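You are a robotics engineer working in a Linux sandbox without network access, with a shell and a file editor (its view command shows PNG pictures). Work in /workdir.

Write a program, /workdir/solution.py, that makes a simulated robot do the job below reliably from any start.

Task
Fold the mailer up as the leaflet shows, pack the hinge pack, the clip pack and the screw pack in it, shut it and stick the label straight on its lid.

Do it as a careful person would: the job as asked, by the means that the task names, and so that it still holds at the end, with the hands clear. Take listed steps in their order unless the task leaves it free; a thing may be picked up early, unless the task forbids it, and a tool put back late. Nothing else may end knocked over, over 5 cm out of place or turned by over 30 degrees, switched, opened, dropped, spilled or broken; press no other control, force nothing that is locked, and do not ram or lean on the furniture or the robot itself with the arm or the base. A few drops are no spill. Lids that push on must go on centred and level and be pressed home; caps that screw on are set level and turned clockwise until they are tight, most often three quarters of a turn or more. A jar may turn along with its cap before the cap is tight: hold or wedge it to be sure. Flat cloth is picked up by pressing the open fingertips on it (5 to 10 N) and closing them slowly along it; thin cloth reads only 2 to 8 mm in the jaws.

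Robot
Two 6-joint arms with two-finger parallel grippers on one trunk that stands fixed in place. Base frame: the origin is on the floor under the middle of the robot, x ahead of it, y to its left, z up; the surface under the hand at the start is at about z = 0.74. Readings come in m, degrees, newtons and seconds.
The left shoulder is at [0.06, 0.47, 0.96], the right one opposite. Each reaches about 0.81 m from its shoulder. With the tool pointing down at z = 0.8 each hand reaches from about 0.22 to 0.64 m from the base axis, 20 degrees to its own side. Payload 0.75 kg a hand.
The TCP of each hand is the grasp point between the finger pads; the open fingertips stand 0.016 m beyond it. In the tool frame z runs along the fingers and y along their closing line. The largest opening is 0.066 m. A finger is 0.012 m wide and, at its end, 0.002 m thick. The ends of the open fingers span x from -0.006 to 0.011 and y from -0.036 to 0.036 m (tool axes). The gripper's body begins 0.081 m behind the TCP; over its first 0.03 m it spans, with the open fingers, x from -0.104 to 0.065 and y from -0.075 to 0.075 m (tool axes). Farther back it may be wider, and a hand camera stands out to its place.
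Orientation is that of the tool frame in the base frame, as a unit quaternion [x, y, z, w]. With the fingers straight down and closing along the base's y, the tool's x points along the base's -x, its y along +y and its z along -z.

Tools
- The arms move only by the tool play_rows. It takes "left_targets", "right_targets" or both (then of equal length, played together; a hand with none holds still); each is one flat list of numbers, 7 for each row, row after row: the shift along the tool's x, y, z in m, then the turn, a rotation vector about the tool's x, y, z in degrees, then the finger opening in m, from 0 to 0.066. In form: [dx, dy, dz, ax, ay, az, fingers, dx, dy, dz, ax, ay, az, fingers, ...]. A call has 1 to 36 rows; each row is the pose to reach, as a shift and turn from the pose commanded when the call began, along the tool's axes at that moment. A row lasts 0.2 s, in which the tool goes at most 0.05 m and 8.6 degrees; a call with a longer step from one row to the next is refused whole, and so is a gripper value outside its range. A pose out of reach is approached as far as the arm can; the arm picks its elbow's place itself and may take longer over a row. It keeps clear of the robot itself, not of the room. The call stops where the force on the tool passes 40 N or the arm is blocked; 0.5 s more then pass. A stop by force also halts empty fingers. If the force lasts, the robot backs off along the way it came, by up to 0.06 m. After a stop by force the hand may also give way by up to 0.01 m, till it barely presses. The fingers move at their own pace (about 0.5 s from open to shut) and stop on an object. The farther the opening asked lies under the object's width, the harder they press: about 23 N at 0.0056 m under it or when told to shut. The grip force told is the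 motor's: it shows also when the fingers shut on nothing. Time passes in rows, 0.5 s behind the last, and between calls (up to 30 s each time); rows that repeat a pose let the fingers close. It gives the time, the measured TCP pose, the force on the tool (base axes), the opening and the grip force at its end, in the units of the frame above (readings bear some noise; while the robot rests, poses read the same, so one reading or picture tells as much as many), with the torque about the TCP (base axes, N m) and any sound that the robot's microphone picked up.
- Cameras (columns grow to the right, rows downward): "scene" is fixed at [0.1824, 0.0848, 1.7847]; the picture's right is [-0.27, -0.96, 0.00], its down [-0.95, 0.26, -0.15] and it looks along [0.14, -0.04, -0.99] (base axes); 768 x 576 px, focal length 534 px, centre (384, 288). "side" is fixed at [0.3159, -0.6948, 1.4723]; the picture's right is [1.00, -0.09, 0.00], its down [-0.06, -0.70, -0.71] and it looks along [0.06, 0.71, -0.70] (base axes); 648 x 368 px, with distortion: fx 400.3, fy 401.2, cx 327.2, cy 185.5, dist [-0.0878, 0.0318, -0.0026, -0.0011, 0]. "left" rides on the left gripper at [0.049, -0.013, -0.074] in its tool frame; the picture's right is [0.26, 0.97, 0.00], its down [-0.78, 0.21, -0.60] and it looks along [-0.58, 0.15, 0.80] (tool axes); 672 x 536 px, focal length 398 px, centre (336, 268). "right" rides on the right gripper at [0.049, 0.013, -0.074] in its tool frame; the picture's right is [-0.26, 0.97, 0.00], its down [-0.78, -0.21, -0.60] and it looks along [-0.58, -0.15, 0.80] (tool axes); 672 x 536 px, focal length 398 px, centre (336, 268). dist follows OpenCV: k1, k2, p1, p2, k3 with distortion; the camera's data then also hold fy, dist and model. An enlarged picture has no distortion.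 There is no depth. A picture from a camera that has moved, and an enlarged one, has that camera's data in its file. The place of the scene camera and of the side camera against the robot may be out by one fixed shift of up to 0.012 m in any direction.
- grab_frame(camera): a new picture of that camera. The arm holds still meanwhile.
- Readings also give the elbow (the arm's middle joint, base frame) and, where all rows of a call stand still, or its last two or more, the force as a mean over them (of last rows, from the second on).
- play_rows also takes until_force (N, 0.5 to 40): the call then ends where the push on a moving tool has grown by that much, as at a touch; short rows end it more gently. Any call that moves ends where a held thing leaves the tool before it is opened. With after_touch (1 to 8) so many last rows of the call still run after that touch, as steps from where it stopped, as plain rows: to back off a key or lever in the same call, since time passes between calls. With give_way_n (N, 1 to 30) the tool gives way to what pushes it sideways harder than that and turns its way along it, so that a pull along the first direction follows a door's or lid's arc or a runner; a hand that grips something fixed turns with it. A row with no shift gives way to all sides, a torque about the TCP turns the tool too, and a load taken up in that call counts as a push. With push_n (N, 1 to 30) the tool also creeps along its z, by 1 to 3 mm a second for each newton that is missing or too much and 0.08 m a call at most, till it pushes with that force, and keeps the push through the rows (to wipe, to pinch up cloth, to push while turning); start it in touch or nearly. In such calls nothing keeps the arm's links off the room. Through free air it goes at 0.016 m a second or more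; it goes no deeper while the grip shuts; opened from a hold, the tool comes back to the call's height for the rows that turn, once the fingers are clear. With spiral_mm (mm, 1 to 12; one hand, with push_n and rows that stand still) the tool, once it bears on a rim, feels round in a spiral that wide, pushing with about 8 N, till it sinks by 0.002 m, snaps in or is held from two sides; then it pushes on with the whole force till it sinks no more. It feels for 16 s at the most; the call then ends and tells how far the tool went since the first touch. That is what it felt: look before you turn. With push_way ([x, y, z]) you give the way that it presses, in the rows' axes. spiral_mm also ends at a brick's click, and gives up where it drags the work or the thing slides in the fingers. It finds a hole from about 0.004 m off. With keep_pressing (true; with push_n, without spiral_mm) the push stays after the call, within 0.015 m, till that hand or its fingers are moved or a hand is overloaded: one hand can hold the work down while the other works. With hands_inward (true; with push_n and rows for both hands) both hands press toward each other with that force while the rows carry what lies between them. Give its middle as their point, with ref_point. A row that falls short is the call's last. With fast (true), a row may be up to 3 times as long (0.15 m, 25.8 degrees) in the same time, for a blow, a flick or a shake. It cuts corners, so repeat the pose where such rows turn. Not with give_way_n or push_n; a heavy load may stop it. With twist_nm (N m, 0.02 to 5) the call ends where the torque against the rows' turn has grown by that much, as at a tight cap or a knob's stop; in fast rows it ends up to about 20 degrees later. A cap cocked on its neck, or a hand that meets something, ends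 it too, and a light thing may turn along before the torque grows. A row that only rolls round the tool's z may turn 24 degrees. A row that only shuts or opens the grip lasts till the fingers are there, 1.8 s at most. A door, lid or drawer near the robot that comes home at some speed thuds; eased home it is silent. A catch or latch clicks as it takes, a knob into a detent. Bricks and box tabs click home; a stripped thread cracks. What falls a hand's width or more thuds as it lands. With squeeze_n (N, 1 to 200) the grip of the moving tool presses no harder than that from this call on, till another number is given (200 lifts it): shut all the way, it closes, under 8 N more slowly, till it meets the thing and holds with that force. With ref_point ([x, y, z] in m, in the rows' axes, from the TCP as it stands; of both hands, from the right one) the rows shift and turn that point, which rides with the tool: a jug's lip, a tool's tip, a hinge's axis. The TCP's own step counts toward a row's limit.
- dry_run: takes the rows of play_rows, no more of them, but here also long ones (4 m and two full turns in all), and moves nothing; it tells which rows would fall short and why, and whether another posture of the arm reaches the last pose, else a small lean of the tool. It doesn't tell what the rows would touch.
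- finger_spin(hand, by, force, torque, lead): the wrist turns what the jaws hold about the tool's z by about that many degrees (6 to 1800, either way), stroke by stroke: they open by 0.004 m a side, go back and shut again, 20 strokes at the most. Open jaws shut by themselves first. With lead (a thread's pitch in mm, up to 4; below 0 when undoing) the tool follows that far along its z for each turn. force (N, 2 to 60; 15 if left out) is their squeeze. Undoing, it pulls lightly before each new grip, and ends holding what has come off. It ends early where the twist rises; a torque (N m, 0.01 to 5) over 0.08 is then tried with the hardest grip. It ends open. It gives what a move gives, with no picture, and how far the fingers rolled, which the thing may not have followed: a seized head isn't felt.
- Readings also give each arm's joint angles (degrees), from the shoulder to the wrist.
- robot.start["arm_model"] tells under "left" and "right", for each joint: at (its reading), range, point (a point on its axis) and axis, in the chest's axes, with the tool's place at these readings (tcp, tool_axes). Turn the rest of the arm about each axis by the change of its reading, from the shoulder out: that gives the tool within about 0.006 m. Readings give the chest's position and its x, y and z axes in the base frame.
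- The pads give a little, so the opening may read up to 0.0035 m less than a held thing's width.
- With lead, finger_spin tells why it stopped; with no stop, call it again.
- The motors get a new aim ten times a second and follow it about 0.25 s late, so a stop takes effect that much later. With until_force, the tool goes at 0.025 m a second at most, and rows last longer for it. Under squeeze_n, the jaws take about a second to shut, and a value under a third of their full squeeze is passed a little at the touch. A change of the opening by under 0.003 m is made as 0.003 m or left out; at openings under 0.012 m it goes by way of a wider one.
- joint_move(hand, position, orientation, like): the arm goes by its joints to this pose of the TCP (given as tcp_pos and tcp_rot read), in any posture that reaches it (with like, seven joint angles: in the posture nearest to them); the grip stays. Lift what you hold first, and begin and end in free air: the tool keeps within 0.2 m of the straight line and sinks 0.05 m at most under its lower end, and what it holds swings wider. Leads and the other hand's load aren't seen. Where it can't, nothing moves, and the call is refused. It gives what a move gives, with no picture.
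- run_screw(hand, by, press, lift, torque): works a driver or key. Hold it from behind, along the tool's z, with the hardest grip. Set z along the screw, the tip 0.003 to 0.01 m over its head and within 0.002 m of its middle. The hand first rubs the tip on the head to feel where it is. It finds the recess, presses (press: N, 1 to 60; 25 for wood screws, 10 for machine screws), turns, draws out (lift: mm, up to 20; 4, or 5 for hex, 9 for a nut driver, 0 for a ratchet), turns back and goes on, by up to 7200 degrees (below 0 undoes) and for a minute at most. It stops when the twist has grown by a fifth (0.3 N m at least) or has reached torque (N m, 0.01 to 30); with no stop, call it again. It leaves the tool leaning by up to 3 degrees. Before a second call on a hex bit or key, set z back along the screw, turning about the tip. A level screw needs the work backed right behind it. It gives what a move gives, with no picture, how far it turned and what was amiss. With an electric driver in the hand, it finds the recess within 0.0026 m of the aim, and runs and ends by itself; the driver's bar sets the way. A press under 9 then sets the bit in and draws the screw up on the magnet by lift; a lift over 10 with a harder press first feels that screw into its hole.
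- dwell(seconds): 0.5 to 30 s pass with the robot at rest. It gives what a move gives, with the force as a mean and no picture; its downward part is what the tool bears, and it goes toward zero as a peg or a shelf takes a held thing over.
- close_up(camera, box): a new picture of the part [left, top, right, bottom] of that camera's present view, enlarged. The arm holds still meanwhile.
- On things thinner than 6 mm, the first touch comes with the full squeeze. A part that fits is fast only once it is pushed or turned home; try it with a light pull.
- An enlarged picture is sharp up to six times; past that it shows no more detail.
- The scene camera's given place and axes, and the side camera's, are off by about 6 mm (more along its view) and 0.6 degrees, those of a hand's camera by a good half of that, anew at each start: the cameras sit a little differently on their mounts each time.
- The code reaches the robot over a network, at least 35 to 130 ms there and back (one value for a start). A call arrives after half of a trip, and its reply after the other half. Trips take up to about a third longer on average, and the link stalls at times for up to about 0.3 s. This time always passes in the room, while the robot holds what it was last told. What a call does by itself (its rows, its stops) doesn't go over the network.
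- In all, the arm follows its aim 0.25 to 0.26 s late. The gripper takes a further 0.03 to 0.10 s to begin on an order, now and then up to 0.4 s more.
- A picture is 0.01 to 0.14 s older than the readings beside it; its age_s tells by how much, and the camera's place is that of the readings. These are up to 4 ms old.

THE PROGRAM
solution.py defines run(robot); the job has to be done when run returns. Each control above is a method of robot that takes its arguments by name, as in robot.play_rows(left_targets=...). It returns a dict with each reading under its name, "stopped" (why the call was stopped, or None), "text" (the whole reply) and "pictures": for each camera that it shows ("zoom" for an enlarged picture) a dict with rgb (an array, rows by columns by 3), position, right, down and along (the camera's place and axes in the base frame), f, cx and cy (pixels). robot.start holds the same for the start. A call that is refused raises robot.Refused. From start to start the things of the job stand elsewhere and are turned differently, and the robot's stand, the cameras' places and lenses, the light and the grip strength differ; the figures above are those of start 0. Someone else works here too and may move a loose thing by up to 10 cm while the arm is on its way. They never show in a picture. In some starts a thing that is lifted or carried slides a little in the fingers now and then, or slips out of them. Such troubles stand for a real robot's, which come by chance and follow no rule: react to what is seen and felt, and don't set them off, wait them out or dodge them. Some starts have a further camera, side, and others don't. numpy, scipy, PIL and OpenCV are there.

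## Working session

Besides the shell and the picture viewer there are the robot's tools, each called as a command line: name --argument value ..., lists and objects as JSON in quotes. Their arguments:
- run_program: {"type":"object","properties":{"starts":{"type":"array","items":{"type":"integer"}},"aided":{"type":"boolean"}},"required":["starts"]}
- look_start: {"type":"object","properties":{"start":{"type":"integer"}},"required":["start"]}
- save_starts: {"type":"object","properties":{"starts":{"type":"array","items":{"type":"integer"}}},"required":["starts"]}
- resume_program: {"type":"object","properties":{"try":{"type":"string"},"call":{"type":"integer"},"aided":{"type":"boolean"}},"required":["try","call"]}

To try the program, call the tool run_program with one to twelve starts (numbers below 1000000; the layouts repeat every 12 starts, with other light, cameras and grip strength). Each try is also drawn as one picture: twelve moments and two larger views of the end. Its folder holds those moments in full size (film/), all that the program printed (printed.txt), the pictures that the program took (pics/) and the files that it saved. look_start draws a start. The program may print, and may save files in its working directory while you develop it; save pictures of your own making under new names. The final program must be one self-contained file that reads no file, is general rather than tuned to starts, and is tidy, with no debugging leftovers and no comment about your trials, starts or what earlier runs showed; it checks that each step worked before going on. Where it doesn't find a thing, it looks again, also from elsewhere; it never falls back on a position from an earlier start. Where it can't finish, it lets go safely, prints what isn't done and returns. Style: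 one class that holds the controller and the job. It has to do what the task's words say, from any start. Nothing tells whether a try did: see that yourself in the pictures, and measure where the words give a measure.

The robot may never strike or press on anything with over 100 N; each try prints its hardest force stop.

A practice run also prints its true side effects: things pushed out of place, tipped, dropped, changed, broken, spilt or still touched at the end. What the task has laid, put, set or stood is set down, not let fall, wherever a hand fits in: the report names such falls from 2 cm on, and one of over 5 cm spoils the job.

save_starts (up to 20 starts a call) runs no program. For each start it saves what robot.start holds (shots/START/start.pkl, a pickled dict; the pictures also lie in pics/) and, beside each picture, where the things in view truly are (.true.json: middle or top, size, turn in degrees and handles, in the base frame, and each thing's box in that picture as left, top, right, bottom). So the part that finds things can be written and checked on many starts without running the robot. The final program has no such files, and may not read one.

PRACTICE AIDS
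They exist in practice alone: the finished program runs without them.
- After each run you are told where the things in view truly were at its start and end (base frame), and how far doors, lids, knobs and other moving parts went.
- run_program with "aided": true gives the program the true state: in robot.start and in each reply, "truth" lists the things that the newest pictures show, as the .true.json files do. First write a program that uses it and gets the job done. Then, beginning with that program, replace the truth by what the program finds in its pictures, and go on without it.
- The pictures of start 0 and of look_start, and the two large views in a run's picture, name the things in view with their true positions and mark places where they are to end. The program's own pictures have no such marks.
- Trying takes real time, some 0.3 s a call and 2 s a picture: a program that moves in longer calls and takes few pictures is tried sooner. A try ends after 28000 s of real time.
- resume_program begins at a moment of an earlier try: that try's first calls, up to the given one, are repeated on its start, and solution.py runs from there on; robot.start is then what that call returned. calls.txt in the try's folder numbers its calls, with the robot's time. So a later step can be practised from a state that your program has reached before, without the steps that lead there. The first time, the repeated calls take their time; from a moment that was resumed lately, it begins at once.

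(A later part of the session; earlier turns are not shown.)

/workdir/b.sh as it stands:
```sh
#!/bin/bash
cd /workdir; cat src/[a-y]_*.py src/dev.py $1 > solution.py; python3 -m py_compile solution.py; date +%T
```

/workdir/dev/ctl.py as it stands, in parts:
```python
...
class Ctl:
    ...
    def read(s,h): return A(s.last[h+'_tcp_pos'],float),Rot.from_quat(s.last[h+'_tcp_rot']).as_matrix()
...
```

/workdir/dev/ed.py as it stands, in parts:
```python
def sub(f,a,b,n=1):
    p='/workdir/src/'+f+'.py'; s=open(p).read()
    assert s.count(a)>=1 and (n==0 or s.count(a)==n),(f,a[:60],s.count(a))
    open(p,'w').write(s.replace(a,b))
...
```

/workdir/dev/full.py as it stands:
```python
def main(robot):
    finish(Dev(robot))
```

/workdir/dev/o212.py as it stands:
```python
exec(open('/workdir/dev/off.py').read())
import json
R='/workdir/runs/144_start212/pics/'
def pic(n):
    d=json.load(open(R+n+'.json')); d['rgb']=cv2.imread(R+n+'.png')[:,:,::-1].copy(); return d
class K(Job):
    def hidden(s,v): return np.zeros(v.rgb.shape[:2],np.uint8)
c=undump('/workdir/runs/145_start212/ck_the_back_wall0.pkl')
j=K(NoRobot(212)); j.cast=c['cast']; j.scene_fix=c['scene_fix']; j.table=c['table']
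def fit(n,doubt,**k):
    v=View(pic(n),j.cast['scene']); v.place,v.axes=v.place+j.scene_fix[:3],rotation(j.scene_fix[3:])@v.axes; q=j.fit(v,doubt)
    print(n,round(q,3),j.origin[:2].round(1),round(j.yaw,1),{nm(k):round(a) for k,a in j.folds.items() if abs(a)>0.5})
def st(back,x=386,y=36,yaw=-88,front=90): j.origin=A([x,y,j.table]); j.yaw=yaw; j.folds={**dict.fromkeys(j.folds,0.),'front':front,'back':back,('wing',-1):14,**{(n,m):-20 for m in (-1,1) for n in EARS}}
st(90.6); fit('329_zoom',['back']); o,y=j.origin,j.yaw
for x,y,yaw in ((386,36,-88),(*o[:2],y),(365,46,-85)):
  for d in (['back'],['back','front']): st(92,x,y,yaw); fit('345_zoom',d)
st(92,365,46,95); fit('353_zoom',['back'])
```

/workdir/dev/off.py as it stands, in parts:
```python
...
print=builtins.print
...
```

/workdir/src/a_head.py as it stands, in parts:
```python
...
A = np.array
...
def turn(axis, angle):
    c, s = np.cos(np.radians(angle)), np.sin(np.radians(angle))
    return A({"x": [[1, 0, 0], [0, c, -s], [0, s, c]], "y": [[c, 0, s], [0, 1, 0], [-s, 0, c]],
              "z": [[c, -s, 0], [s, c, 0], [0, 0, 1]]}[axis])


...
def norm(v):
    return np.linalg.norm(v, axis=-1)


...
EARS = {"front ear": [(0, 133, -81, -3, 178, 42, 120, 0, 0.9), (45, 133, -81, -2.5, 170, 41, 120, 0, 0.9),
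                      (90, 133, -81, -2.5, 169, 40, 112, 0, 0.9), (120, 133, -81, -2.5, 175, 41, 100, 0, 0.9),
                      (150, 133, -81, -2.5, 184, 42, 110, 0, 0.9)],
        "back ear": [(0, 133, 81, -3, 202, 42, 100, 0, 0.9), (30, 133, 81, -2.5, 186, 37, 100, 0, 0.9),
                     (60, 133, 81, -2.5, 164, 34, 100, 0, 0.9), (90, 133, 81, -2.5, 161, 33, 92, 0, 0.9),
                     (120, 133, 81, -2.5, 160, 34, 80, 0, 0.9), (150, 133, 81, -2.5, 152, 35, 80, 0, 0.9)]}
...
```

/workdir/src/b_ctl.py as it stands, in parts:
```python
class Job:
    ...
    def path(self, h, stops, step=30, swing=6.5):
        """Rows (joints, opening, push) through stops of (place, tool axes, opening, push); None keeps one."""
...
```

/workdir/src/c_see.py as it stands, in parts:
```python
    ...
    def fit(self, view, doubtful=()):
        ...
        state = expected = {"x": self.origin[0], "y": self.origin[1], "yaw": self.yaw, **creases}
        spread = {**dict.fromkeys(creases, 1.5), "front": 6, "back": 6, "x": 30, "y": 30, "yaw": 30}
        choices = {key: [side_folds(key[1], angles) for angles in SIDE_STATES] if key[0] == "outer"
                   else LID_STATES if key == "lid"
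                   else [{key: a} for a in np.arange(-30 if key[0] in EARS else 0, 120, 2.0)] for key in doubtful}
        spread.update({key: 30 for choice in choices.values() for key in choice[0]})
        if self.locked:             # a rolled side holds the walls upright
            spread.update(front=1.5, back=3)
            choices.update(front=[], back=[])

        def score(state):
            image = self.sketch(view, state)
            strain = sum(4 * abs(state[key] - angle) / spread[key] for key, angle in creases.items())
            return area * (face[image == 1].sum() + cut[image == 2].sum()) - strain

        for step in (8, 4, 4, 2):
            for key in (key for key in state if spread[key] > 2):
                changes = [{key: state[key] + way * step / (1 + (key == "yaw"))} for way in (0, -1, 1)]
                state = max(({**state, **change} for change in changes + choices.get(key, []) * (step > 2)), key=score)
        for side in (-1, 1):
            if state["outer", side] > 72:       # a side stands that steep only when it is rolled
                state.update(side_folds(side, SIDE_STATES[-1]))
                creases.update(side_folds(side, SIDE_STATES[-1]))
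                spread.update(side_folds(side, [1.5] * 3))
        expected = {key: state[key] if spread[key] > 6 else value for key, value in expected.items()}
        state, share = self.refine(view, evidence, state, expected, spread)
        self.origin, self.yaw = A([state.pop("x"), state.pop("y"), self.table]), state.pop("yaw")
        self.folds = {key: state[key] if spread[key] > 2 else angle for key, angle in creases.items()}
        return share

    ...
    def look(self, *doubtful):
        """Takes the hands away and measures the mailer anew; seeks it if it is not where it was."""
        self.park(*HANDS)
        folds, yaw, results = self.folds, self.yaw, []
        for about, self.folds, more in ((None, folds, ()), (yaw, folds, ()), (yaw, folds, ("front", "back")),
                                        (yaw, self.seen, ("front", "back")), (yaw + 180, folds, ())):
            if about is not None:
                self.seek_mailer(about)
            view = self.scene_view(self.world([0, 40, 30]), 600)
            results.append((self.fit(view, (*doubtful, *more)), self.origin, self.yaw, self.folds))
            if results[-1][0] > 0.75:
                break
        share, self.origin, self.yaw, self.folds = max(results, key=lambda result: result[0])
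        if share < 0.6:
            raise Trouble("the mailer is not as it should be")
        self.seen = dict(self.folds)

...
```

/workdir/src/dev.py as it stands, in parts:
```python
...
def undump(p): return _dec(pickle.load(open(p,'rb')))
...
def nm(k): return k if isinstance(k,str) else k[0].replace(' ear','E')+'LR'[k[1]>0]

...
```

View /workdir/tmp/a.png

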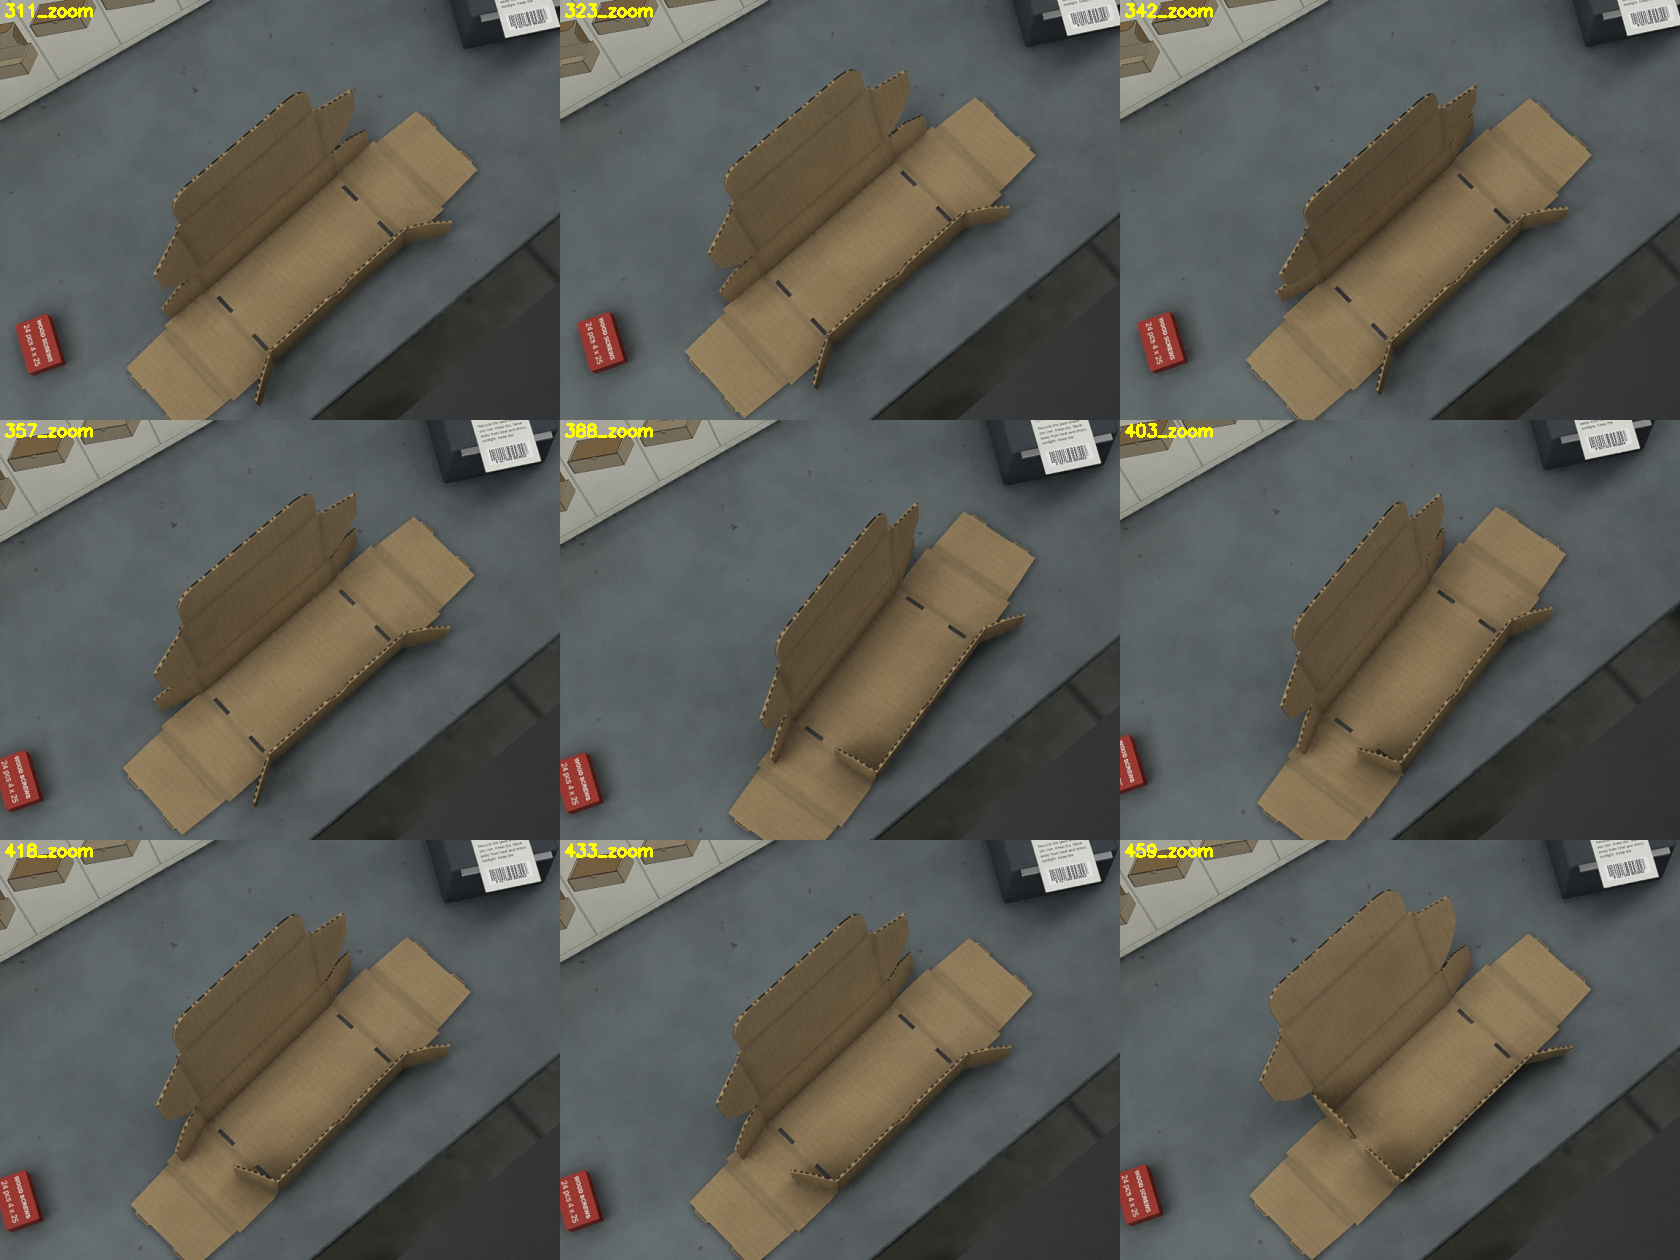

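```bash
cd /workdir && cp tmp/src_144/c_see.py src/c_see.py && python3 - <<'E'
import sys
sys.path.insert(0,'dev')
from ed import *
sub('c_see','''            choices.update(front=[], back=[])

''','''            choices.update(front=[], back=[])
        bent = [key for key in creases if key[0] in EARS and creases[key] < 0 and key not in doubtful]
        for ear in bent:            # how far it is bent back varies
            spread[ear], choices[ear] = 6, [{ear: a} for a in range(-34, 0, 4)]

''')
sub('c_see','''        for step in (8, 4, 4, 2):
''','''        def sheared(way):
            """The state with the floor shifted lidward under the top edges of the front and back wall."""
            x, y, _ = way * turn("z", state["yaw"])[:, 1]
            changes = {"x": x, "y": y, "front": -way, "back": 0.3 * way}
            return {key: value + changes.get(key, 0) for key, value in state.items()}

        for step in (8, 4, 4, 2):
''')
sub('c_see','''choices.get(key, []) * (step > 2)), key=score)
''','''choices.get(key, []) * (step > 2)), key=score)
            state = max(map(sheared, (0, -step, step)), key=score)
''')
sub('c_see','''        self.folds = {key: state[key] if spread[key] > 2 else angle for key, angle in creases.items()}
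''','''        self.folds = {**creases, **{key: angle for key, angle in state.items() if spread[key] > 2 and key not in bent}}
''')
sub('c_see','''                                        (yaw, self.seen, ("front", "back")), (yaw + 180, folds, ())):''',
'''                                        (yaw, self.seen, ("front", "back"))):''')
E
grep -n "def fit" -A62 src/c_see.py | sed -n 1,62p | cut -d- -f2- | tail -45; python3 dev/o212.py
```

```text
        def score(state):
            image = self.sketch(view, state)
            strain = sum(4 * abs(state[key] - angle) / spread[key] for key, angle in creases.items())
            return area * (face[image == 1].sum() + cut[image == 2].sum()) - strain

        def sheared(way):
            """The state with the floor shifted lidward under the top edges of the front and back wall."""
            x, y, _ = way * turn("z", state["yaw"])[:, 1]
            changes = {"x": x, "y": y, "front": -way, "back": 0.3 * way}
            return {key: value + changes.get(key, 0) for key, value in state.items()}

        for step in (8, 4, 4, 2):
            for key in (key for key in state if spread[key] > 2):
                changes = [{key: state[key] + way * step / (1 + (key == "yaw"))} for way in (0, -1, 1)]
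                state = max(({**state, **change} for change in changes + choices.get(key, []) * (step > 2)), key=score)
            state = max(map(sheared, (0, -step, step)), key=score)
        for side in (-1, 1):
            if state["outer", side] > 72:       # a side stands that steep only when it is rolled
                state.update(side_folds(side, SIDE_STATES[-1]))
                creases.update(side_folds(side, SIDE_STATES[-1]))
                spread.update(side_folds(side, [1.5] * 3))
        expected = {key: state[key] if spread[key] > 6 else value for key, value in expected.items()}
        state, share = self.refine(view, evidence, state, expected, spread)
        self.origin, self.yaw = A([state.pop("x"), state.pop("y"), self.table]), state.pop("yaw")
        self.folds = {**creases, **{key: angle for key, angle in state.items() if spread[key] > 2 and key not in bent}}
        return share

    def seek_mailer(self, about):
        """Finds the mailer, as far as it is folded, anywhere on the table and within a quarter turn of that yaw."""
        view = self.scene_view()
        face = self.evidence(view)[0]
        card = cv2.morphologyEx((face > 0).astype(np.uint8), cv2.MORPH_CLOSE, np.ones((5, 5), np.uint8))
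        _, _, sizes, middles = cv2.connectedComponentsWithStats(card)
        seen, found = view.point(middles[1 + sizes[1:, 4].argmax()], self.table + 30), []
        for yaw in np.arange(-90, 90, 5.0) + about:
            state = {"x": seen[0], "y": seen[1], "yaw": yaw, **self.folds}
            drawn = view.point(np.argwhere(self.sketch(view, state)).mean(0)[::-1], self.table + 30)
            state["x"], state["y"] = (2 * seen - drawn)[:2]
            gain = face[self.sketch(view, state) > 0].sum() * (1 - abs(yaw - about) / 1200)
            found.append((gain, state["x"], state["y"], wrap(yaw)))
        _, x, y, self.yaw = max(found)
        self.origin = A([x, y, self.table])

    def look(self, *doubtful):
329_zoom 0.993 [374.5  39.6] -86.3 {'front': 91, 'back': 85, 'frontEL': -20, 'frontER': -20, 'backEL': -20, 'backER': -20, 'wingL': 14}
345_zoom 0.974 [372.3  41.5] -85.8 {'front': 78, 'back': 93, 'frontEL': -20, 'frontER': -20, 'backEL': -20, 'backER': -20, 'wingL': 14}
345_zoom 0.985 [372.3  41.5] -85.8 {'front': 78, 'back': 93, 'frontEL': -20, 'frontER': -20, 'backEL': -20, 'backER': -20, 'wingL': 14}
345_zoom 0.977 [372.3  41.4] -85.8 {'front': 78, 'back': 93, 'frontEL': -20, 'frontER': -20, 'backEL': -20, 'backER': -20, 'wingL': 14}
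345_zoom 0.977 [372.3  41.4] -85.8 {'front': 78, 'back': 93, 'frontEL': -20, 'frontER': -20, 'backEL': -20, 'backER': -20, 'wingL': 14}
345_zoom 0.973 [372.3  41.4] -85.8 {'front': 78, 'back': 93, 'frontEL': -20, 'frontER': -20, 'backEL': -20, 'backER': -20, 'wingL': 14}
345_zoom 0.985 [372.3  41.4] -85.8 {'front': 78, 'back': 93, 'frontEL': -20, 'frontER': -20, 'backEL': -20, 'backER': -20, 'wingL': 14}
353_zoom 0.858 [372.1  41.9] 94.1 {'front': 67, 'back': 80, 'frontEL': -20, 'frontER': -20, 'backEL': -20, 'backER': -20, 'wingL': 14}
```

```bash
cd /workdir && python3 - <<'E'
import sys
sys.path.insert(0,'dev')
from ed import *
sub('c_see','''            state = max(map(sheared, (0, -step, step)), key=score)
''','''            if state["front"] > 60 and not self.locked:
                state = max(map(sheared, (0, -step, step)), key=score)
''')
E
cat > dev/o_reg.py <<'E'
exec(open('/workdir/dev/off.py').read())
import textwrap,re as _re
from multiprocessing import Pool
old=_re.search(r'    def fit\(self.*?return share\n',open('/workdir/tmp/src_144/c_see.py').read(),_re.S)[0]
ns={}; exec(textwrap.dedent(old),globals(),ns)
V={'old':ns['fit'],'new':Job.fit}
class K(Job):
    def __init__(s): pass
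    def hidden(s,v): return s.hid
def one(f):
    g=undump(f)
    if g['view'].hand or g['folds']['front']<60 or not any(k[0] in EARS and a<0 for k,a in g['folds'].items()): return
    o=[]
    for n,fit in V.items():
        j=K(); j.hid=g['hid']; j.origin,j.yaw,j.folds,j.table=g['origin'],g['yaw'],dict(g['folds']),g['table']
        j.locked={m for m in (-1,1) if j.folds['inner',m]>85 and j.folds['outer',m]>85}
        t=time.time(); q=fit(j,g['view'],g['doubt']); o.append((q,j.origin,j.yaw,j.folds,time.time()-t))
    return f,g['doubt'],g['true'],o
if __name__=='__main__':
    F=sorted(f for r in sys.argv[1:] for f in glob.glob(f'/workdir/runs/{r}_start*/g0[0-2]*.pkl'))
    R=[r for r in Pool(2).map(one,F,4) if r]
    Q=A([[o[0] for o in r[3]] for r in R]); print(len(R),'mean',Q.mean(0),'pct5/25',np.percentile(Q,[5,25],axis=0).ravel(),'time',A([[o[4] for o in r[3]] for r in R]).mean(0))
    for f,d,t,(a,b) in R:
        D=[k for k in a[3] if abs(a[3][k]-b[3][k])>(2 if k in('front','back') else 6)]
        if b[0]<0.85 or norm(a[1]-b[1])>1.5 or b[0]<a[0]-0.03 or D:
            print(f[14:-9],','.join(map(nm,d))[:14],f"{a[0]:.2f}->{b[0]:.2f} d={norm(a[1]-b[1]):.1f}",' '.join(f"{nm(k)}={a[3][k]:.0f}>{b[3][k]:.0f}"+(f"({t[k]:.0f})" if k in t else '') for k in D))
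E
time python3 dev/o_reg.py 143 145 137 132
```

```text
220 mean [0.92 0.98] pct5/25 [0.78 0.94 0.9  0.98] time [1.13 1.45]
132_start171/g011 back 0.26->0.29 d=11.5 front=94>91
132_start171/g012 back 0.79->0.95 d=0.2 front=88>92
137_start179/g008 outerL 1.00->0.93 d=1.9 
137_start188/g009 outerL 0.78->0.81 d=0.2 
137_start190/g009 outerL 0.83->0.85 d=0.0 
143_start196/g006 outerL 0.97->0.98 d=1.7 
143_start199/g008 outerL 0.99->0.97 d=1.5 
143_start201/g004 back 0.32->0.99 d=8.7 front=83>92 back=90>85
145_start212/g006  0.45->1.00 d=8.2 front=82>90 back=80>76
real	4m52.908s
user	9m18.894s
sys	0m5.534s
```

```bash
cd /workdir; cp -r src tmp/src_146; ./b.sh dev/full.py
```

```text
06:58:21
```

run_program --starts '[215,216,217,218,219,220,221,222,223,224,225,226]'

```text
start 215: the program ran to its end; ended at 1422 s after 781 calls; force stops 0; side effects: none; picture: runs/146_start215/film.png
truly, at the start (base frame, m): mailer middle [0.342, 0.01, 0.741], turned -81.0 degrees; hinge pack middle [0.405, 0.234, 0.748], turned 148.0 degrees; mailer inside top [0.346, 0.011, 0.743], turned -81.0 degrees; clip pack middle [0.309, 0.279, 0.748], turned -4.0 degrees; screw pack middle [0.574, 0.427, 0.748], turned 124.0 degrees; label middle [0.455, -0.427, 0.815], turned -66.0 degrees; mailer left inner wall middle [0.313, 0.195, 0.741], turned to 0.0 degrees (shut 90.0, open 0.0); mailer left wall top middle [0.317, 0.165, 0.741], turned to 0.0 degrees (shut 90.0, open 0.0); mailer left back ear middle [0.403, 0.14, 0.741], turned to 0.0 degrees (shut 90.0, open 0.0); mailer left outer wall middle [0.322, 0.135, 0.741], turned to -0.0 degrees (shut 90.0, open 0.0); mailer left lid wing middle [0.486, 0.141, 0.741], turned to 0.0 degrees (shut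 90.0, open 0.0); mailer left front ear middle [0.244, 0.115, 0.741], turned to -0.0 degrees (shut 90.0, open 0.0); mailer front wall middle [0.262, -0.003, 0.741], turned to -0.0 degrees (shut 90.0, open 0.0); mailer right front ear middle [0.282, -0.12, 0.741], turned to -0.0 degrees (shut 90.0, open 0.0); mailer right outer wall middle [0.362, -0.114, 0.741], turned to -0.0 degrees (shut 90.0, open 0.0); mailer right wall top middle [0.367, -0.145, 0.741], turned to 0.0 degrees (shut 90.0, open 0.0)
truly, at the end (base frame, m): mailer middle [0.389, 0.046, 0.741], turned -89.0 degrees; hinge pack middle [0.398, -0.003, 0.751], turned 5.0 degrees; mailer inside top [0.393, 0.046, 0.743], turned -89.0 degrees; clip pack middle [0.393, 0.1, 0.751], turned 180.0 degrees; screw pack middle [0.394, 0.051, 0.751], turned -178.0 degrees; label middle [0.389, 0.028, 0.796], turned -89.0 degrees; label feeder middle [0.492, -0.411, 0.777], turned -66.0 degrees; mailer left wall top middle [0.387, 0.142, 0.796], turned to 94.7 degrees (shut 90.0, open 0.0); mailer left front ear middle [0.356, 0.141, 0.768], turned to 89.5 degrees (shut 90.0, open 0.0); mailer left outer wall middle [0.387, 0.145, 0.769], turned to 89.5 degrees (shut 90.0, open 0.0); mailer left inner wall middle [0.387, 0.138, 0.769], turned to 84.6 degrees (shut 90.0, open 0.0); mailer left lid wing middle [0.388, 0.13, 0.775], turned to 100.6 degrees (shut 90.0, open 0.0); mailer left back ear middle [0.417, 0.142, 0.767], turned to 89.5 degrees (shut 90.0, open 0.0); mailer right wall top middle [0.392, -0.049, 0.796], turned to 93.6 degrees (shut 90.0, open 0.0); mailer right front ear middle [0.361, -0.049, 0.768], turned to 89.5 degrees (shut 90.0, open 0.0); mailer lid middle [0.39, 0.046, 0.794],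 turned to 91.4 degrees (shut 90.0, open 0.0)
truly, parts that move: mailer left inner wall turns from 90 (shut) to 0 (open) degrees: 0 at the start, 0 to 101.6 on the way, 84.6 at the end; mailer left wall top turns from 90 (shut) to 0 (open) degrees: 0 at the start, 0 to 98.9 on the way, 94.7 at the end; mailer left back ear turns from 90 (shut) to 0 (open) degrees: 0 at the start, -37.4 to 143.1 on the way, 89.5 at the end; mailer left outer wall turns from 90 (shut) to 0 (open) degrees: -0 at the start, -0 to 93.8 on the way, 89.5 at the end; mailer left lid wing turns from 90 (shut) to 0 (open) degrees: 0 at the start, -0.7 to 168.8 on the way, 100.6 at the end; mailer left front ear turns from 90 (shut) to 0 (open) degrees: -0 at the start, -41.9 to 152.8 on the way, 89.5 at the end; mailer front wall turns from 90 (shut) to 0 (open) degrees: -0 at the start, -0 to 150.1 on the way, 89.3 at the end; mailer right front ear turns from 90 (shut) to 0 (open) degrees: -0 at the start, -41.9 to 151.1 on the way, 89.5 at the end

start 216: the program ran to its end; ended at 1370 s after 785 calls; force stops 0; side effects: none; picture: runs/146_start216/film.png
truly, at the start (base frame, m): mailer middle [0.317, 0.055, 0.741], turned -78.0 degrees; hinge pack middle [0.272, 0.342, 0.748], turned -142.0 degrees; mailer inside top [0.321, 0.055, 0.743], turned -78.0 degrees; clip pack middle [0.572, 0.273, 0.748], turned -105.0 degrees; screw pack middle [0.392, 0.307, 0.748], turned 17.0 degrees; label middle [0.462, -0.352, 0.815], turned -79.0 degrees; mailer left lid wing middle [0.454, 0.193, 0.741], turned to 0.0 degrees (shut 90.0, open 0.0); mailer right front ear middle [0.263, -0.078, 0.741], turned to -0.0 degrees (shut 90.0, open 0.0); mailer left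 back ear middle [0.371, 0.187, 0.741], turned to 0.0 degrees (shut 90.0, open 0.0); mailer right outer wall middle [0.343, -0.069, 0.741], turned to -0.0 degrees (shut 90.0, open 0.0); mailer front wall middle [0.238, 0.038, 0.741], turned to 0.0 degrees (shut 90.0, open 0.0); mailer right wall top middle [0.35, -0.099, 0.741], turned to 0.0 degrees (shut 90.0, open 0.0); mailer left inner wall middle [0.278, 0.238, 0.741], turned to 0.0 degrees (shut 90.0, open 0.0); mailer right inner wall middle [0.356, -0.128, 0.741], turned to 0.0 degrees (shut 90.0, open 0.0); mailer left wall top middle [0.284, 0.208, 0.741], turned to 0.0 degrees (shut 90.0, open 0.0); mailer right back ear middle [0.42, -0.045, 0.741], turned to 0.0 degrees (shut 90.0, open 0.0)
truly, at the end (base frame, m): mailer middle [0.378, 0.035, 0.741], turned -89.0 degrees; hinge pack middle [0.382, -0.014, 0.751], turned 1.0 degrees; mailer inside top [0.382, 0.035, 0.743], turned -89.0 degrees; clip pack middle [0.384, 0.085, 0.751], turned 179.0 degrees; screw pack middle [0.386, 0.036, 0.751], turned 0.0 degrees; label middle [0.384, 0.011, 0.796], turned -89.0 degrees; label feeder middle [0.501, -0.344, 0.777], turned -79.0 degrees; mailer left wall top middle [0.377, 0.13, 0.796], turned to 94.5 degrees (shut 90.0, open 0.0); mailer left front ear middle [0.347, 0.13, 0.768], turned to 89.5 degrees (shut 90.0, open 0.0); mailer left outer wall middle [0.377, 0.133, 0.769], turned to 89.5 degrees (shut 90.0, open 0.0); mailer left inner wall middle [0.377, 0.126, 0.769], turned to 84.7 degrees (shut 90.0, open 0.0); mailer left lid wing middle [0.378, 0.12, 0.774], turned to 96.5 degrees (shut 90.0, open 0.0); mailer left back ear middle [0.407, 0.13, 0.767], turned to 89.5 degrees (shut 90.0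, open 0.0); mailer right wall top middle [0.38, -0.06, 0.796], turned to 93.1 degrees (shut 90.0, open 0.0); mailer right front ear middle [0.349, -0.061, 0.768], turned to 89.5 degrees (shut 90.0, open 0.0); mailer right outer wall middle [0.38, -0.064, 0.769], turned to 89.5 degrees (shut 90.0, open 0.0)
truly, parts that move: mailer left lid wing turns from 90 (shut) to 0 (open) degrees: 0 at the start, -0.4 to 162.2 on the way, 96.5 at the end; mailer right front ear turns from 90 (shut) to 0 (open) degrees: -0 at the start, -28.7 to 154.7 on the way, 89.5 at the end; mailer left back ear turns from 90 (shut) to 0 (open) degrees: 0 at the start, -28.9 to 140.3 on the way, 89.5 at the end; mailer right outer wall turns from 90 (shut) to 0 (open) degrees: -0 at the start, -0 to 90.4 on the way, 89.5 at the end; mailer front wall turns from 90 (shut) to 0 (open) degrees: 0 at the start, 0 to 147.1 on the way, 89.4 at the end; mailer right wall top turns from 90 (shut) to 0 (open) degrees: 0 at the start, -0.9 to 99 on the way, 93.1 at the end; mailer left inner wall turns from 90 (shut) to 0 (open) degrees: 0 at the start, 0 to 103.6 on the way, 84.7 at the end; mailer right inner wall turns from 90 (shut) to 0 (open) degrees: 0 at the start, 0 to 108.9 on the way, 86.2 at the end

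start 217: the program ran to its end; ended at 1390 s after 769 calls; force stops 0; side effects: none; picture: runs/146_start217/film.png
truly, at the start (base frame, m): mailer middle [0.378, -0.066, 0.741], turned -108.0 degrees; hinge pack middle [0.285, 0.295, 0.748], turned 98.0 degrees; mailer inside top [0.382, -0.067, 0.743], turned -108.0 degrees; clip pack middle [0.409, 0.444, 0.748], turned 17.0 degrees; screw pack middle [0.445, 0.286, 0.748], turned 161.0 degrees; label middle [0.438, -0.335, 0.815], turned -117.0 degrees; mailer left inner wall middle [0.436, 0.112, 0.741], turned to 0.0 degrees (shut 90.0, open 0.0); mailer front wall middle [0.301, -0.041, 0.741], turned to 0.0 degrees (shut 90.0, open 0.0); mailer left front ear middle [0.339, 0.071, 0.741], turned to -0.0 degrees (shut 90.0, open 0.0); mailer left wall top middle [0.427, 0.083, 0.741], turned to 0.0 degrees (shut 90.0, open 0.0); mailer right front ear middle [0.265, -0.154, 0.741], turned to -0.0 degrees (shut 90.0, open 0.0); mailer left outer wall middle [0.417, 0.054, 0.741], turned to -0.0 degrees (shut 90.0, open 0.0); mailer right outer wall middle [0.339, -0.186, 0.741], turned to -0.0 degrees (shut 90.0, open 0.0); mailer right wall top middle [0.33, -0.215, 0.741], turned to 0.0 degrees (shut 90.0, open 0.0); mailer right inner wall middle [0.32, -0.244, 0.741], turned to 0.0 degrees (shut 90.0, open 0.0); mailer back wall middle [0.456, -0.092, 0.741], turned to -0.0 degrees (shut 90.0, open 0.0)
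truly, at the end (base frame, m): mailer middle [0.386, 0.042, 0.741], turned -88.0 degrees; hinge pack middle [0.392, -0.005, 0.751], turned 3.0 degrees; mailer inside top [0.39, 0.042, 0.743], turned -88.0 degrees; screw pack middle [0.39, 0.047, 0.751], turned 3.0 degrees; label middle [0.387, 0.02, 0.796], turned -89.0 degrees; label feeder middle [0.474, -0.354, 0.777], turned -117.0 degrees; mailer left wall top middle [0.382, 0.137, 0.796], turned to 93.3 degrees (shut 90.0, open 0.0); mailer left front ear middle [0.352, 0.136, 0.768], turned to 89.5 degrees (shut 90.0, open 0.0); mailer left outer wall middle [0.382, 0.141, 0.769], turned to 89.5 degrees (shut 90.0, open 0.0); mailer left inner wall middle [0.382, 0.133, 0.769], turned to 85.9 degrees (shut 90.0, open 0.0); mailer left lid wing middle [0.383, 0.128, 0.774], turned to 92.0 degrees (shut 90.0, open 0.0); mailer left back ear middle [0.412, 0.138, 0.767], turned to 89.5 degrees (shut 90.0, open 0.0); mailer right wall top middle [0.39, -0.053, 0.796], turned to 93.8 degrees (shut 90.0, open 0.0); mailer right front ear middle [0.359, -0.054, 0.768], turned to 89.5 degrees (shut 90.0, open 0.0); mailer right outer wall middle [0.39, -0.056, 0.769], turned to 89.5 degrees (shut 90.0, open 0.0); mailer lid middle [0.386, 0.042, 0.794], turned to 91.4 degrees (shut 90.0, open 0.0)
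truly, parts that move: mailer left inner wall turns from 90 (shut) to 0 (open) degrees: 0 at the start, 0 to 109.2 on the way, 85.9 at the end; mailer front wall turns from 90 (shut) to 0 (open) degrees: 0 at the start, 0 to 152.4 on the way, 89.4 at the end; mailer left front ear turns from 90 (shut) to 0 (open) degrees: -0 at the start, -50.4 to 155.6 on the way, 89.5 at the end; mailer left wall top turns from 90 (shut) to 0 (open) degrees: 0 at the start, 0 to 97.5 on the way, 93.3 at the end; mailer right front ear turns from 90 (shut) to 0 (open) degrees: -0 at the start, -50.4 to 156.2 on the way, 89.5 at the end; mailer left outer wall turns from 90 (shut) to 0 (open) degrees: -0 at the start, -0 to 92.7 on the way, 89.5 at the end; mailer right outer wall turns from 90 (shut) to 0 (open) degrees: -0 at the start, -0 to 90.5 on the way, 89.5 at the end; mailer right wall top turns from 90 (shut) to 0 (open) degrees: 0 at the start, -0.8 to 99 on the way, 93.8 at the end

start 218: the program ran to its end; ended at 1444 s after 785 calls; force stops 0; side effects: none; picture: runs/146_start218/film.png
truly, at the start (base frame, m): mailer middle [0.362, 0.025, 0.741], turned -60.0 degrees; hinge pack middle [0.578, 0.421, 0.748], turned 56.0 degrees; mailer inside top [0.366, 0.027, 0.743], turned -60.0 degrees; clip pack middle [0.495, 0.289, 0.748], turned 142.0 degrees; screw pack middle [0.389, 0.27, 0.748], turned 108.0 degrees; label middle [0.368, -0.345, 0.815], turned -82.0 degrees; mailer right front ear middle [0.352, -0.118, 0.741], turned to -0.0 degrees (shut 90.0, open 0.0); mailer front wall middle [0.292, -0.016, 0.741], turned to 0.0 degrees (shut 90.0, open 0.0); mailer right outer wall middle [0.425, -0.084, 0.741], turned to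 -0.0 degrees (shut 90.0, open 0.0); mailer right wall top middle [0.44, -0.111, 0.741], turned to 0.0 degrees (shut 90.0, open 0.0); mailer right inner wall middle [0.456, -0.137, 0.741], turned to 0.0 degrees (shut 90.0, open 0.0); mailer right back ear middle [0.491, -0.038, 0.741], turned to 0.0 degrees (shut 90.0, open 0.0); mailer back wall middle [0.433, 0.066, 0.741], turned to -0.0 degrees (shut 90.0, open 0.0); mailer left back ear middle [0.373, 0.168, 0.741], turned to 0.0 degrees (shut 90.0, open 0.0); mailer left front ear middle [0.234, 0.088, 0.741], turned to -0.0 degrees (shut 90.0, open 0.0); mailer left inner wall middle [0.269, 0.187, 0.741], turned to 0.0 degrees (shut 90.0, open 0.0)
truly, at the end (base frame, m): mailer middle [0.39, 0.034, 0.741], turned -88.0 degrees; hinge pack middle [0.397, -0.013, 0.751], turned 3.0 degrees; mailer inside top [0.394, 0.034, 0.743], turned -88.0 degrees; clip pack middle [0.39, 0.086, 0.751], turned -179.0 degrees; screw pack middle [0.397, 0.038, 0.751], turned 3.0 degrees; label middle [0.394, 0.013, 0.796], turned -88.0 degrees; label feeder middle [0.408, -0.34, 0.777], turned -82.0 degrees; mailer left wall top middle [0.386, 0.129, 0.796], turned to 93.4 degrees (shut 90.0, open 0.0); mailer left front ear middle [0.355, 0.128, 0.768], turned to 89.5 degrees (shut 90.0, open 0.0); mailer left outer wall middle [0.386, 0.132, 0.769], turned to 89.5 degrees (shut 90.0, open 0.0); mailer left inner wall middle [0.386, 0.125, 0.769], turned to 85.9 degrees (shut 90.0, open 0.0); mailer left lid wing middle [0.387, 0.117, 0.775], turned to 100.3 degrees (shut 90.0, open 0.0); mailer left back ear middle [0.416, 0.13, 0.767], turned to 89.5 degrees (shut 90.0, open 0.0); mailer right wall top middle [0.394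, -0.061, 0.796], turned to 94.3 degrees (shut 90.0, open 0.0); mailer right front ear middle [0.363, -0.063, 0.768], turned to 89.5 degrees (shut 90.0, open 0.0); mailer right outer wall middle [0.394, -0.065, 0.769], turned to 89.5 degrees (shut 90.0, open 0.0)
truly, parts that move: mailer right front ear turns from 90 (shut) to 0 (open) degrees: -0 at the start, -57.5 to 167.9 on the way, 89.5 at the end; mailer front wall turns from 90 (shut) to 0 (open) degrees: 0 at the start, 0 to 154.4 on the way, 89.4 at the end; mailer right outer wall turns from 90 (shut) to 0 (open) degrees: -0 at the start, -0 to 90.5 on the way, 89.5 at the end; mailer right wall top turns from 90 (shut) to 0 (open) degrees: 0 at the start, -0.7 to 98.9 on the way, 94.3 at the end; mailer right inner wall turns from 90 (shut) to 0 (open) degrees: 0 at the start, 0 to 109.2 on the way, 85 at the end; mailer right back ear turns from 90 (shut) to 0 (open) degrees: 0 at the start, -27.1 to 149.3 on the way, 89.5 at the end; mailer back wall turns from 90 (shut) to 0 (open) degrees: -0 at the start, -0 to 147.4 on the way, 91 at the end; mailer left back ear turns from 90 (shut) to 0 (open) degrees: 0 at the start, -27.1 to 145.4 on the way, 89.5 at the end

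start 219: the program ran to its end; ended at 1265 s after 732 calls; force stops 0; side effects: none; picture: runs/146_start219/film.png
truly, at the start (base frame, m): mailer middle [0.374, 0.008, 0.741], turned -57.0 degrees; hinge pack middle [0.638, 0.41, 0.748], turned 112.0 degrees; mailer inside top [0.378, 0.011, 0.743], turned -57.0 degrees; clip pack middle [0.364, 0.407, 0.748], turned 64.0 degrees; screw pack middle [0.53, 0.456, 0.748], turned 45.0 degrees; label middle [0.515, -0.35, 0.815], turned -95.0 degrees; mailer front wall middle [0.306, -0.036, 0.741], turned to -0.0 degrees (shut 90.0, open 0.0); mailer right front ear middle [0.371, -0.135, 0.741], turned to -0.0 degrees (shut 90.0, open 0.0); mailer right outer wall middle [0.443, -0.097, 0.741], turned to -0.0 degrees (shut 90.0, open 0.0); mailer right wall top middle [0.459, -0.123, 0.741], turned to 0.0 degrees (shut 90.0, open 0.0); mailer back wall middle [0.443, 0.053, 0.741], turned to -0.0 degrees (shut 90.0, open 0.0); mailer right back ear middle [0.506, -0.047, 0.741], turned to 0.0 degrees (shut 90.0, open 0.0); mailer right inner wall middle [0.476, -0.149, 0.741], turned to 0.0 degrees (shut 90.0, open 0.0); mailer left front ear middle [0.242, 0.064, 0.741], turned to -0.0 degrees (shut 90.0, open 0.0); mailer left outer wall middle [0.306, 0.114, 0.741], turned to -0.0 degrees (shut 90.0, open 0.0); mailer left inner wall middle [0.272, 0.166, 0.741], turned to 0.0 degrees (shut 90.0, open 0.0)
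truly, at the end (base frame, m): mailer middle [0.393, 0.038, 0.741], turned -85.0 degrees; hinge pack middle [0.405, -0.006, 0.751], turned -173.0 degrees; mailer inside top [0.397, 0.039, 0.743], turned -85.0 degrees; clip pack middle [0.39, 0.093, 0.751], turned 4.0 degrees; screw pack middle [0.393, 0.044, 0.751], turned 5.0 degrees; label middle [0.393, 0.017, 0.796], turned -85.0 degrees; label feeder middle [0.555, -0.354, 0.777], turned -95.0 degrees; mailer left wall top middle [0.385, 0.133, 0.796], turned to 92.5 degrees (shut 90.0, open 0.0); mailer left front ear middle [0.355, 0.131, 0.768], turned to 89.5 degrees (shut 90.0, open 0.0); mailer left outer wall middle [0.385, 0.137, 0.769], turned to 89.5 degrees (shut 90.0, open 0.0); mailer left inner wall middle [0.386, 0.13, 0.769], turned to 86.7 degrees (shut 90.0, open 0.0); mailer left lid wing middle [0.387, 0.122, 0.774], turned to 99.7 degrees (shut 90.0, open 0.0); mailer left back ear middle [0.415, 0.136, 0.767], turned to 89.5 degrees (shut 90.0, open 0.0); mailer right wall top middle [0.401, -0.056, 0.796], turned to 93.2 degrees (shut 90.0, open 0.0); mailer right front ear middle [0.371, -0.059, 0.768], turned to 89.5 degrees (shut 90.0, open 0.0); mailer right outer wall middle [0.402, -0.06, 0.769], turned to 89.5 degrees (shut 90.0, open 0.0)
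truly, parts that move: mailer front wall turns from 90 (shut) to 0 (open) degrees: -0 at the start, -0 to 154.8 on the way, 89.4 at the end; mailer right front ear turns from 90 (shut) to 0 (open) degrees: -0 at the start, -58.4 to 167.2 on the way, 89.5 at the end; mailer right outer wall turns from 90 (shut) to 0 (open) degrees: -0 at the start, -0 to 90.6 on the way, 89.5 at the end; mailer right wall top turns from 90 (shut) to 0 (open) degrees: 0 at the start, -0.9 to 98.3 on the way, 93.2 at the end; mailer back wall turns from 90 (shut) to 0 (open) degrees: -0 at the start, -0.1 to 145.1 on the way, 91.1 at the end; mailer right back ear turns from 90 (shut) to 0 (open) degrees: 0 at the start, -20.5 to 149.6 on the way, 89.5 at the end; mailer right inner wall turns from 90 (shut) to 0 (open) degrees: 0 at the start, 0 to 109.2 on the way, 86 at the end; mailer left front ear turns from 90 (shut) to 0 (open) degrees: -0 at the start, -58.4 to 147.1 on the way, 89.5 at the end

start 220: the program ran to its end; ended at 1640 s after 949 calls; force stops 0; side effects: none; picture: runs/146_start220/film.png
truly, at the start (base frame, m): mailer middle [0.445, 0.052, 0.741], turned 132.0 degrees; hinge pack middle [0.326, 0.297, 0.748], turned 48.0 degrees; mailer inside top [0.442, 0.049, 0.743], turned 132.0 degrees; clip pack middle [0.466, 0.257, 0.748], turned -32.0 degrees; screw pack middle [0.52, 0.369, 0.748], turned -151.0 degrees; label middle [0.499, -0.4, 0.815], turned -89.0 degrees; mailer right inner wall middle [0.32, 0.191, 0.741], turned to 0.0 degrees (shut 90.0, open 0.0); mailer lid middle [0.324, -0.056, 0.741], turned to -0.0 degrees (shut 90.0, open 0.0); mailer right wall top middle [0.34, 0.169, 0.741], turned to 0.0 degrees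 (shut 90.0, open 0.0); mailer tuck flap middle [0.268, -0.107, 0.741], turned to -0.0 degrees (shut 90.0, open 0.0); mailer right front ear middle [0.425, 0.194, 0.741], turned to -0.0 degrees (shut 90.0, open 0.0); mailer right lid wing middle [0.252, 0.023, 0.741], turned to 0.0 degrees (shut 90.0, open 0.0); mailer right outer wall middle [0.361, 0.146, 0.741], turned to -0.0 degrees (shut 90.0, open 0.0); mailer back wall middle [0.384, -0.003, 0.741], turned to -0.0 degrees (shut 90.0, open 0.0); mailer left lid wing middle [0.395, -0.136, 0.741], turned to 0.0 degrees (shut 90.0, open 0.0); mailer right back ear middle [0.306, 0.087, 0.741], turned to 0.0 degrees (shut 90.0, open 0.0)
truly, at the end (base frame, m): mailer middle [0.389, 0.052, 0.741], turned -91.0 degrees; hinge pack middle [0.403, 0.004, 0.751], turned -178.0 degrees; mailer inside top [0.393, 0.052, 0.743], turned -91.0 degrees; clip pack middle [0.4, 0.103, 0.751], turned 179.0 degrees; screw pack middle [0.397, 0.056, 0.751], turned -180.0 degrees; label middle [0.388, 0.033, 0.796], turned -91.0 degrees; label feeder middle [0.539, -0.399, 0.777], turned -89.0 degrees; mailer left wall top middle [0.39, 0.147, 0.796], turned to 94.7 degrees (shut 90.0, open 0.0); mailer left front ear middle [0.359, 0.147, 0.768], turned to 89.5 degrees (shut 90.0, open 0.0); mailer left outer wall middle [0.39, 0.15, 0.769], turned to 89.5 degrees (shut 90.0, open 0.0); mailer left inner wall middle [0.39, 0.143, 0.769], turned to 84.6 degrees (shut 90.0, open 0.0); mailer left lid wing middle [0.391, 0.136, 0.774], turned to 97.5 degrees (shut 90.0, open 0.0); mailer left back ear middle [0.42, 0.147, 0.767], turned to 89.5 degrees (shut 90.0, open 0.0); mailer right wall top middle [0.388, -0.043, 0.796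], turned to 93.1 degrees (shut 90.0, open 0.0); mailer lid middle [0.39, 0.052, 0.794], turned to 91.4 degrees (shut 90.0, open 0.0); mailer front wall middle [0.335, 0.052, 0.769], turned to 89.3 degrees (shut 90.0, open 0.0)
truly, parts that move: mailer right inner wall turns from 90 (shut) to 0 (open) degrees: 0 at the start, 0 to 109.1 on the way, 86.1 at the end; mailer lid turns from 90 (shut) to 0 (open) degrees: -0 at the start, -4.4 to 91.5 on the way, 91.4 at the end; mailer right wall top turns from 90 (shut) to 0 (open) degrees: 0 at the start, -1.4 to 99 on the way, 93.1 at the end; mailer tuck flap turns from 90 (shut) to 0 (open) degrees: -0 at the start, -0 to 116.8 on the way, 88.1 at the end; mailer right front ear turns from 90 (shut) to 0 (open) degrees: -0 at the start, -63.1 to 162.2 on the way, 89.5 at the end; mailer right lid wing turns from 90 (shut) to 0 (open) degrees: 0 at the start, -0.8 to 172 on the way, 100.4 at the end; mailer right outer wall turns from 90 (shut) to 0 (open) degrees: -0 at the start, -0 to 90.5 on the way, 89.5 at the end; mailer back wall turns from 90 (shut) to 0 (open) degrees: -0 at the start, -0.1 to 149.4 on the way, 91.1 at the end

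start 221: the program ran to its end; ended at 1349 s after 779 calls; force stops 0; side effects: none; picture: runs/146_start221/film.png
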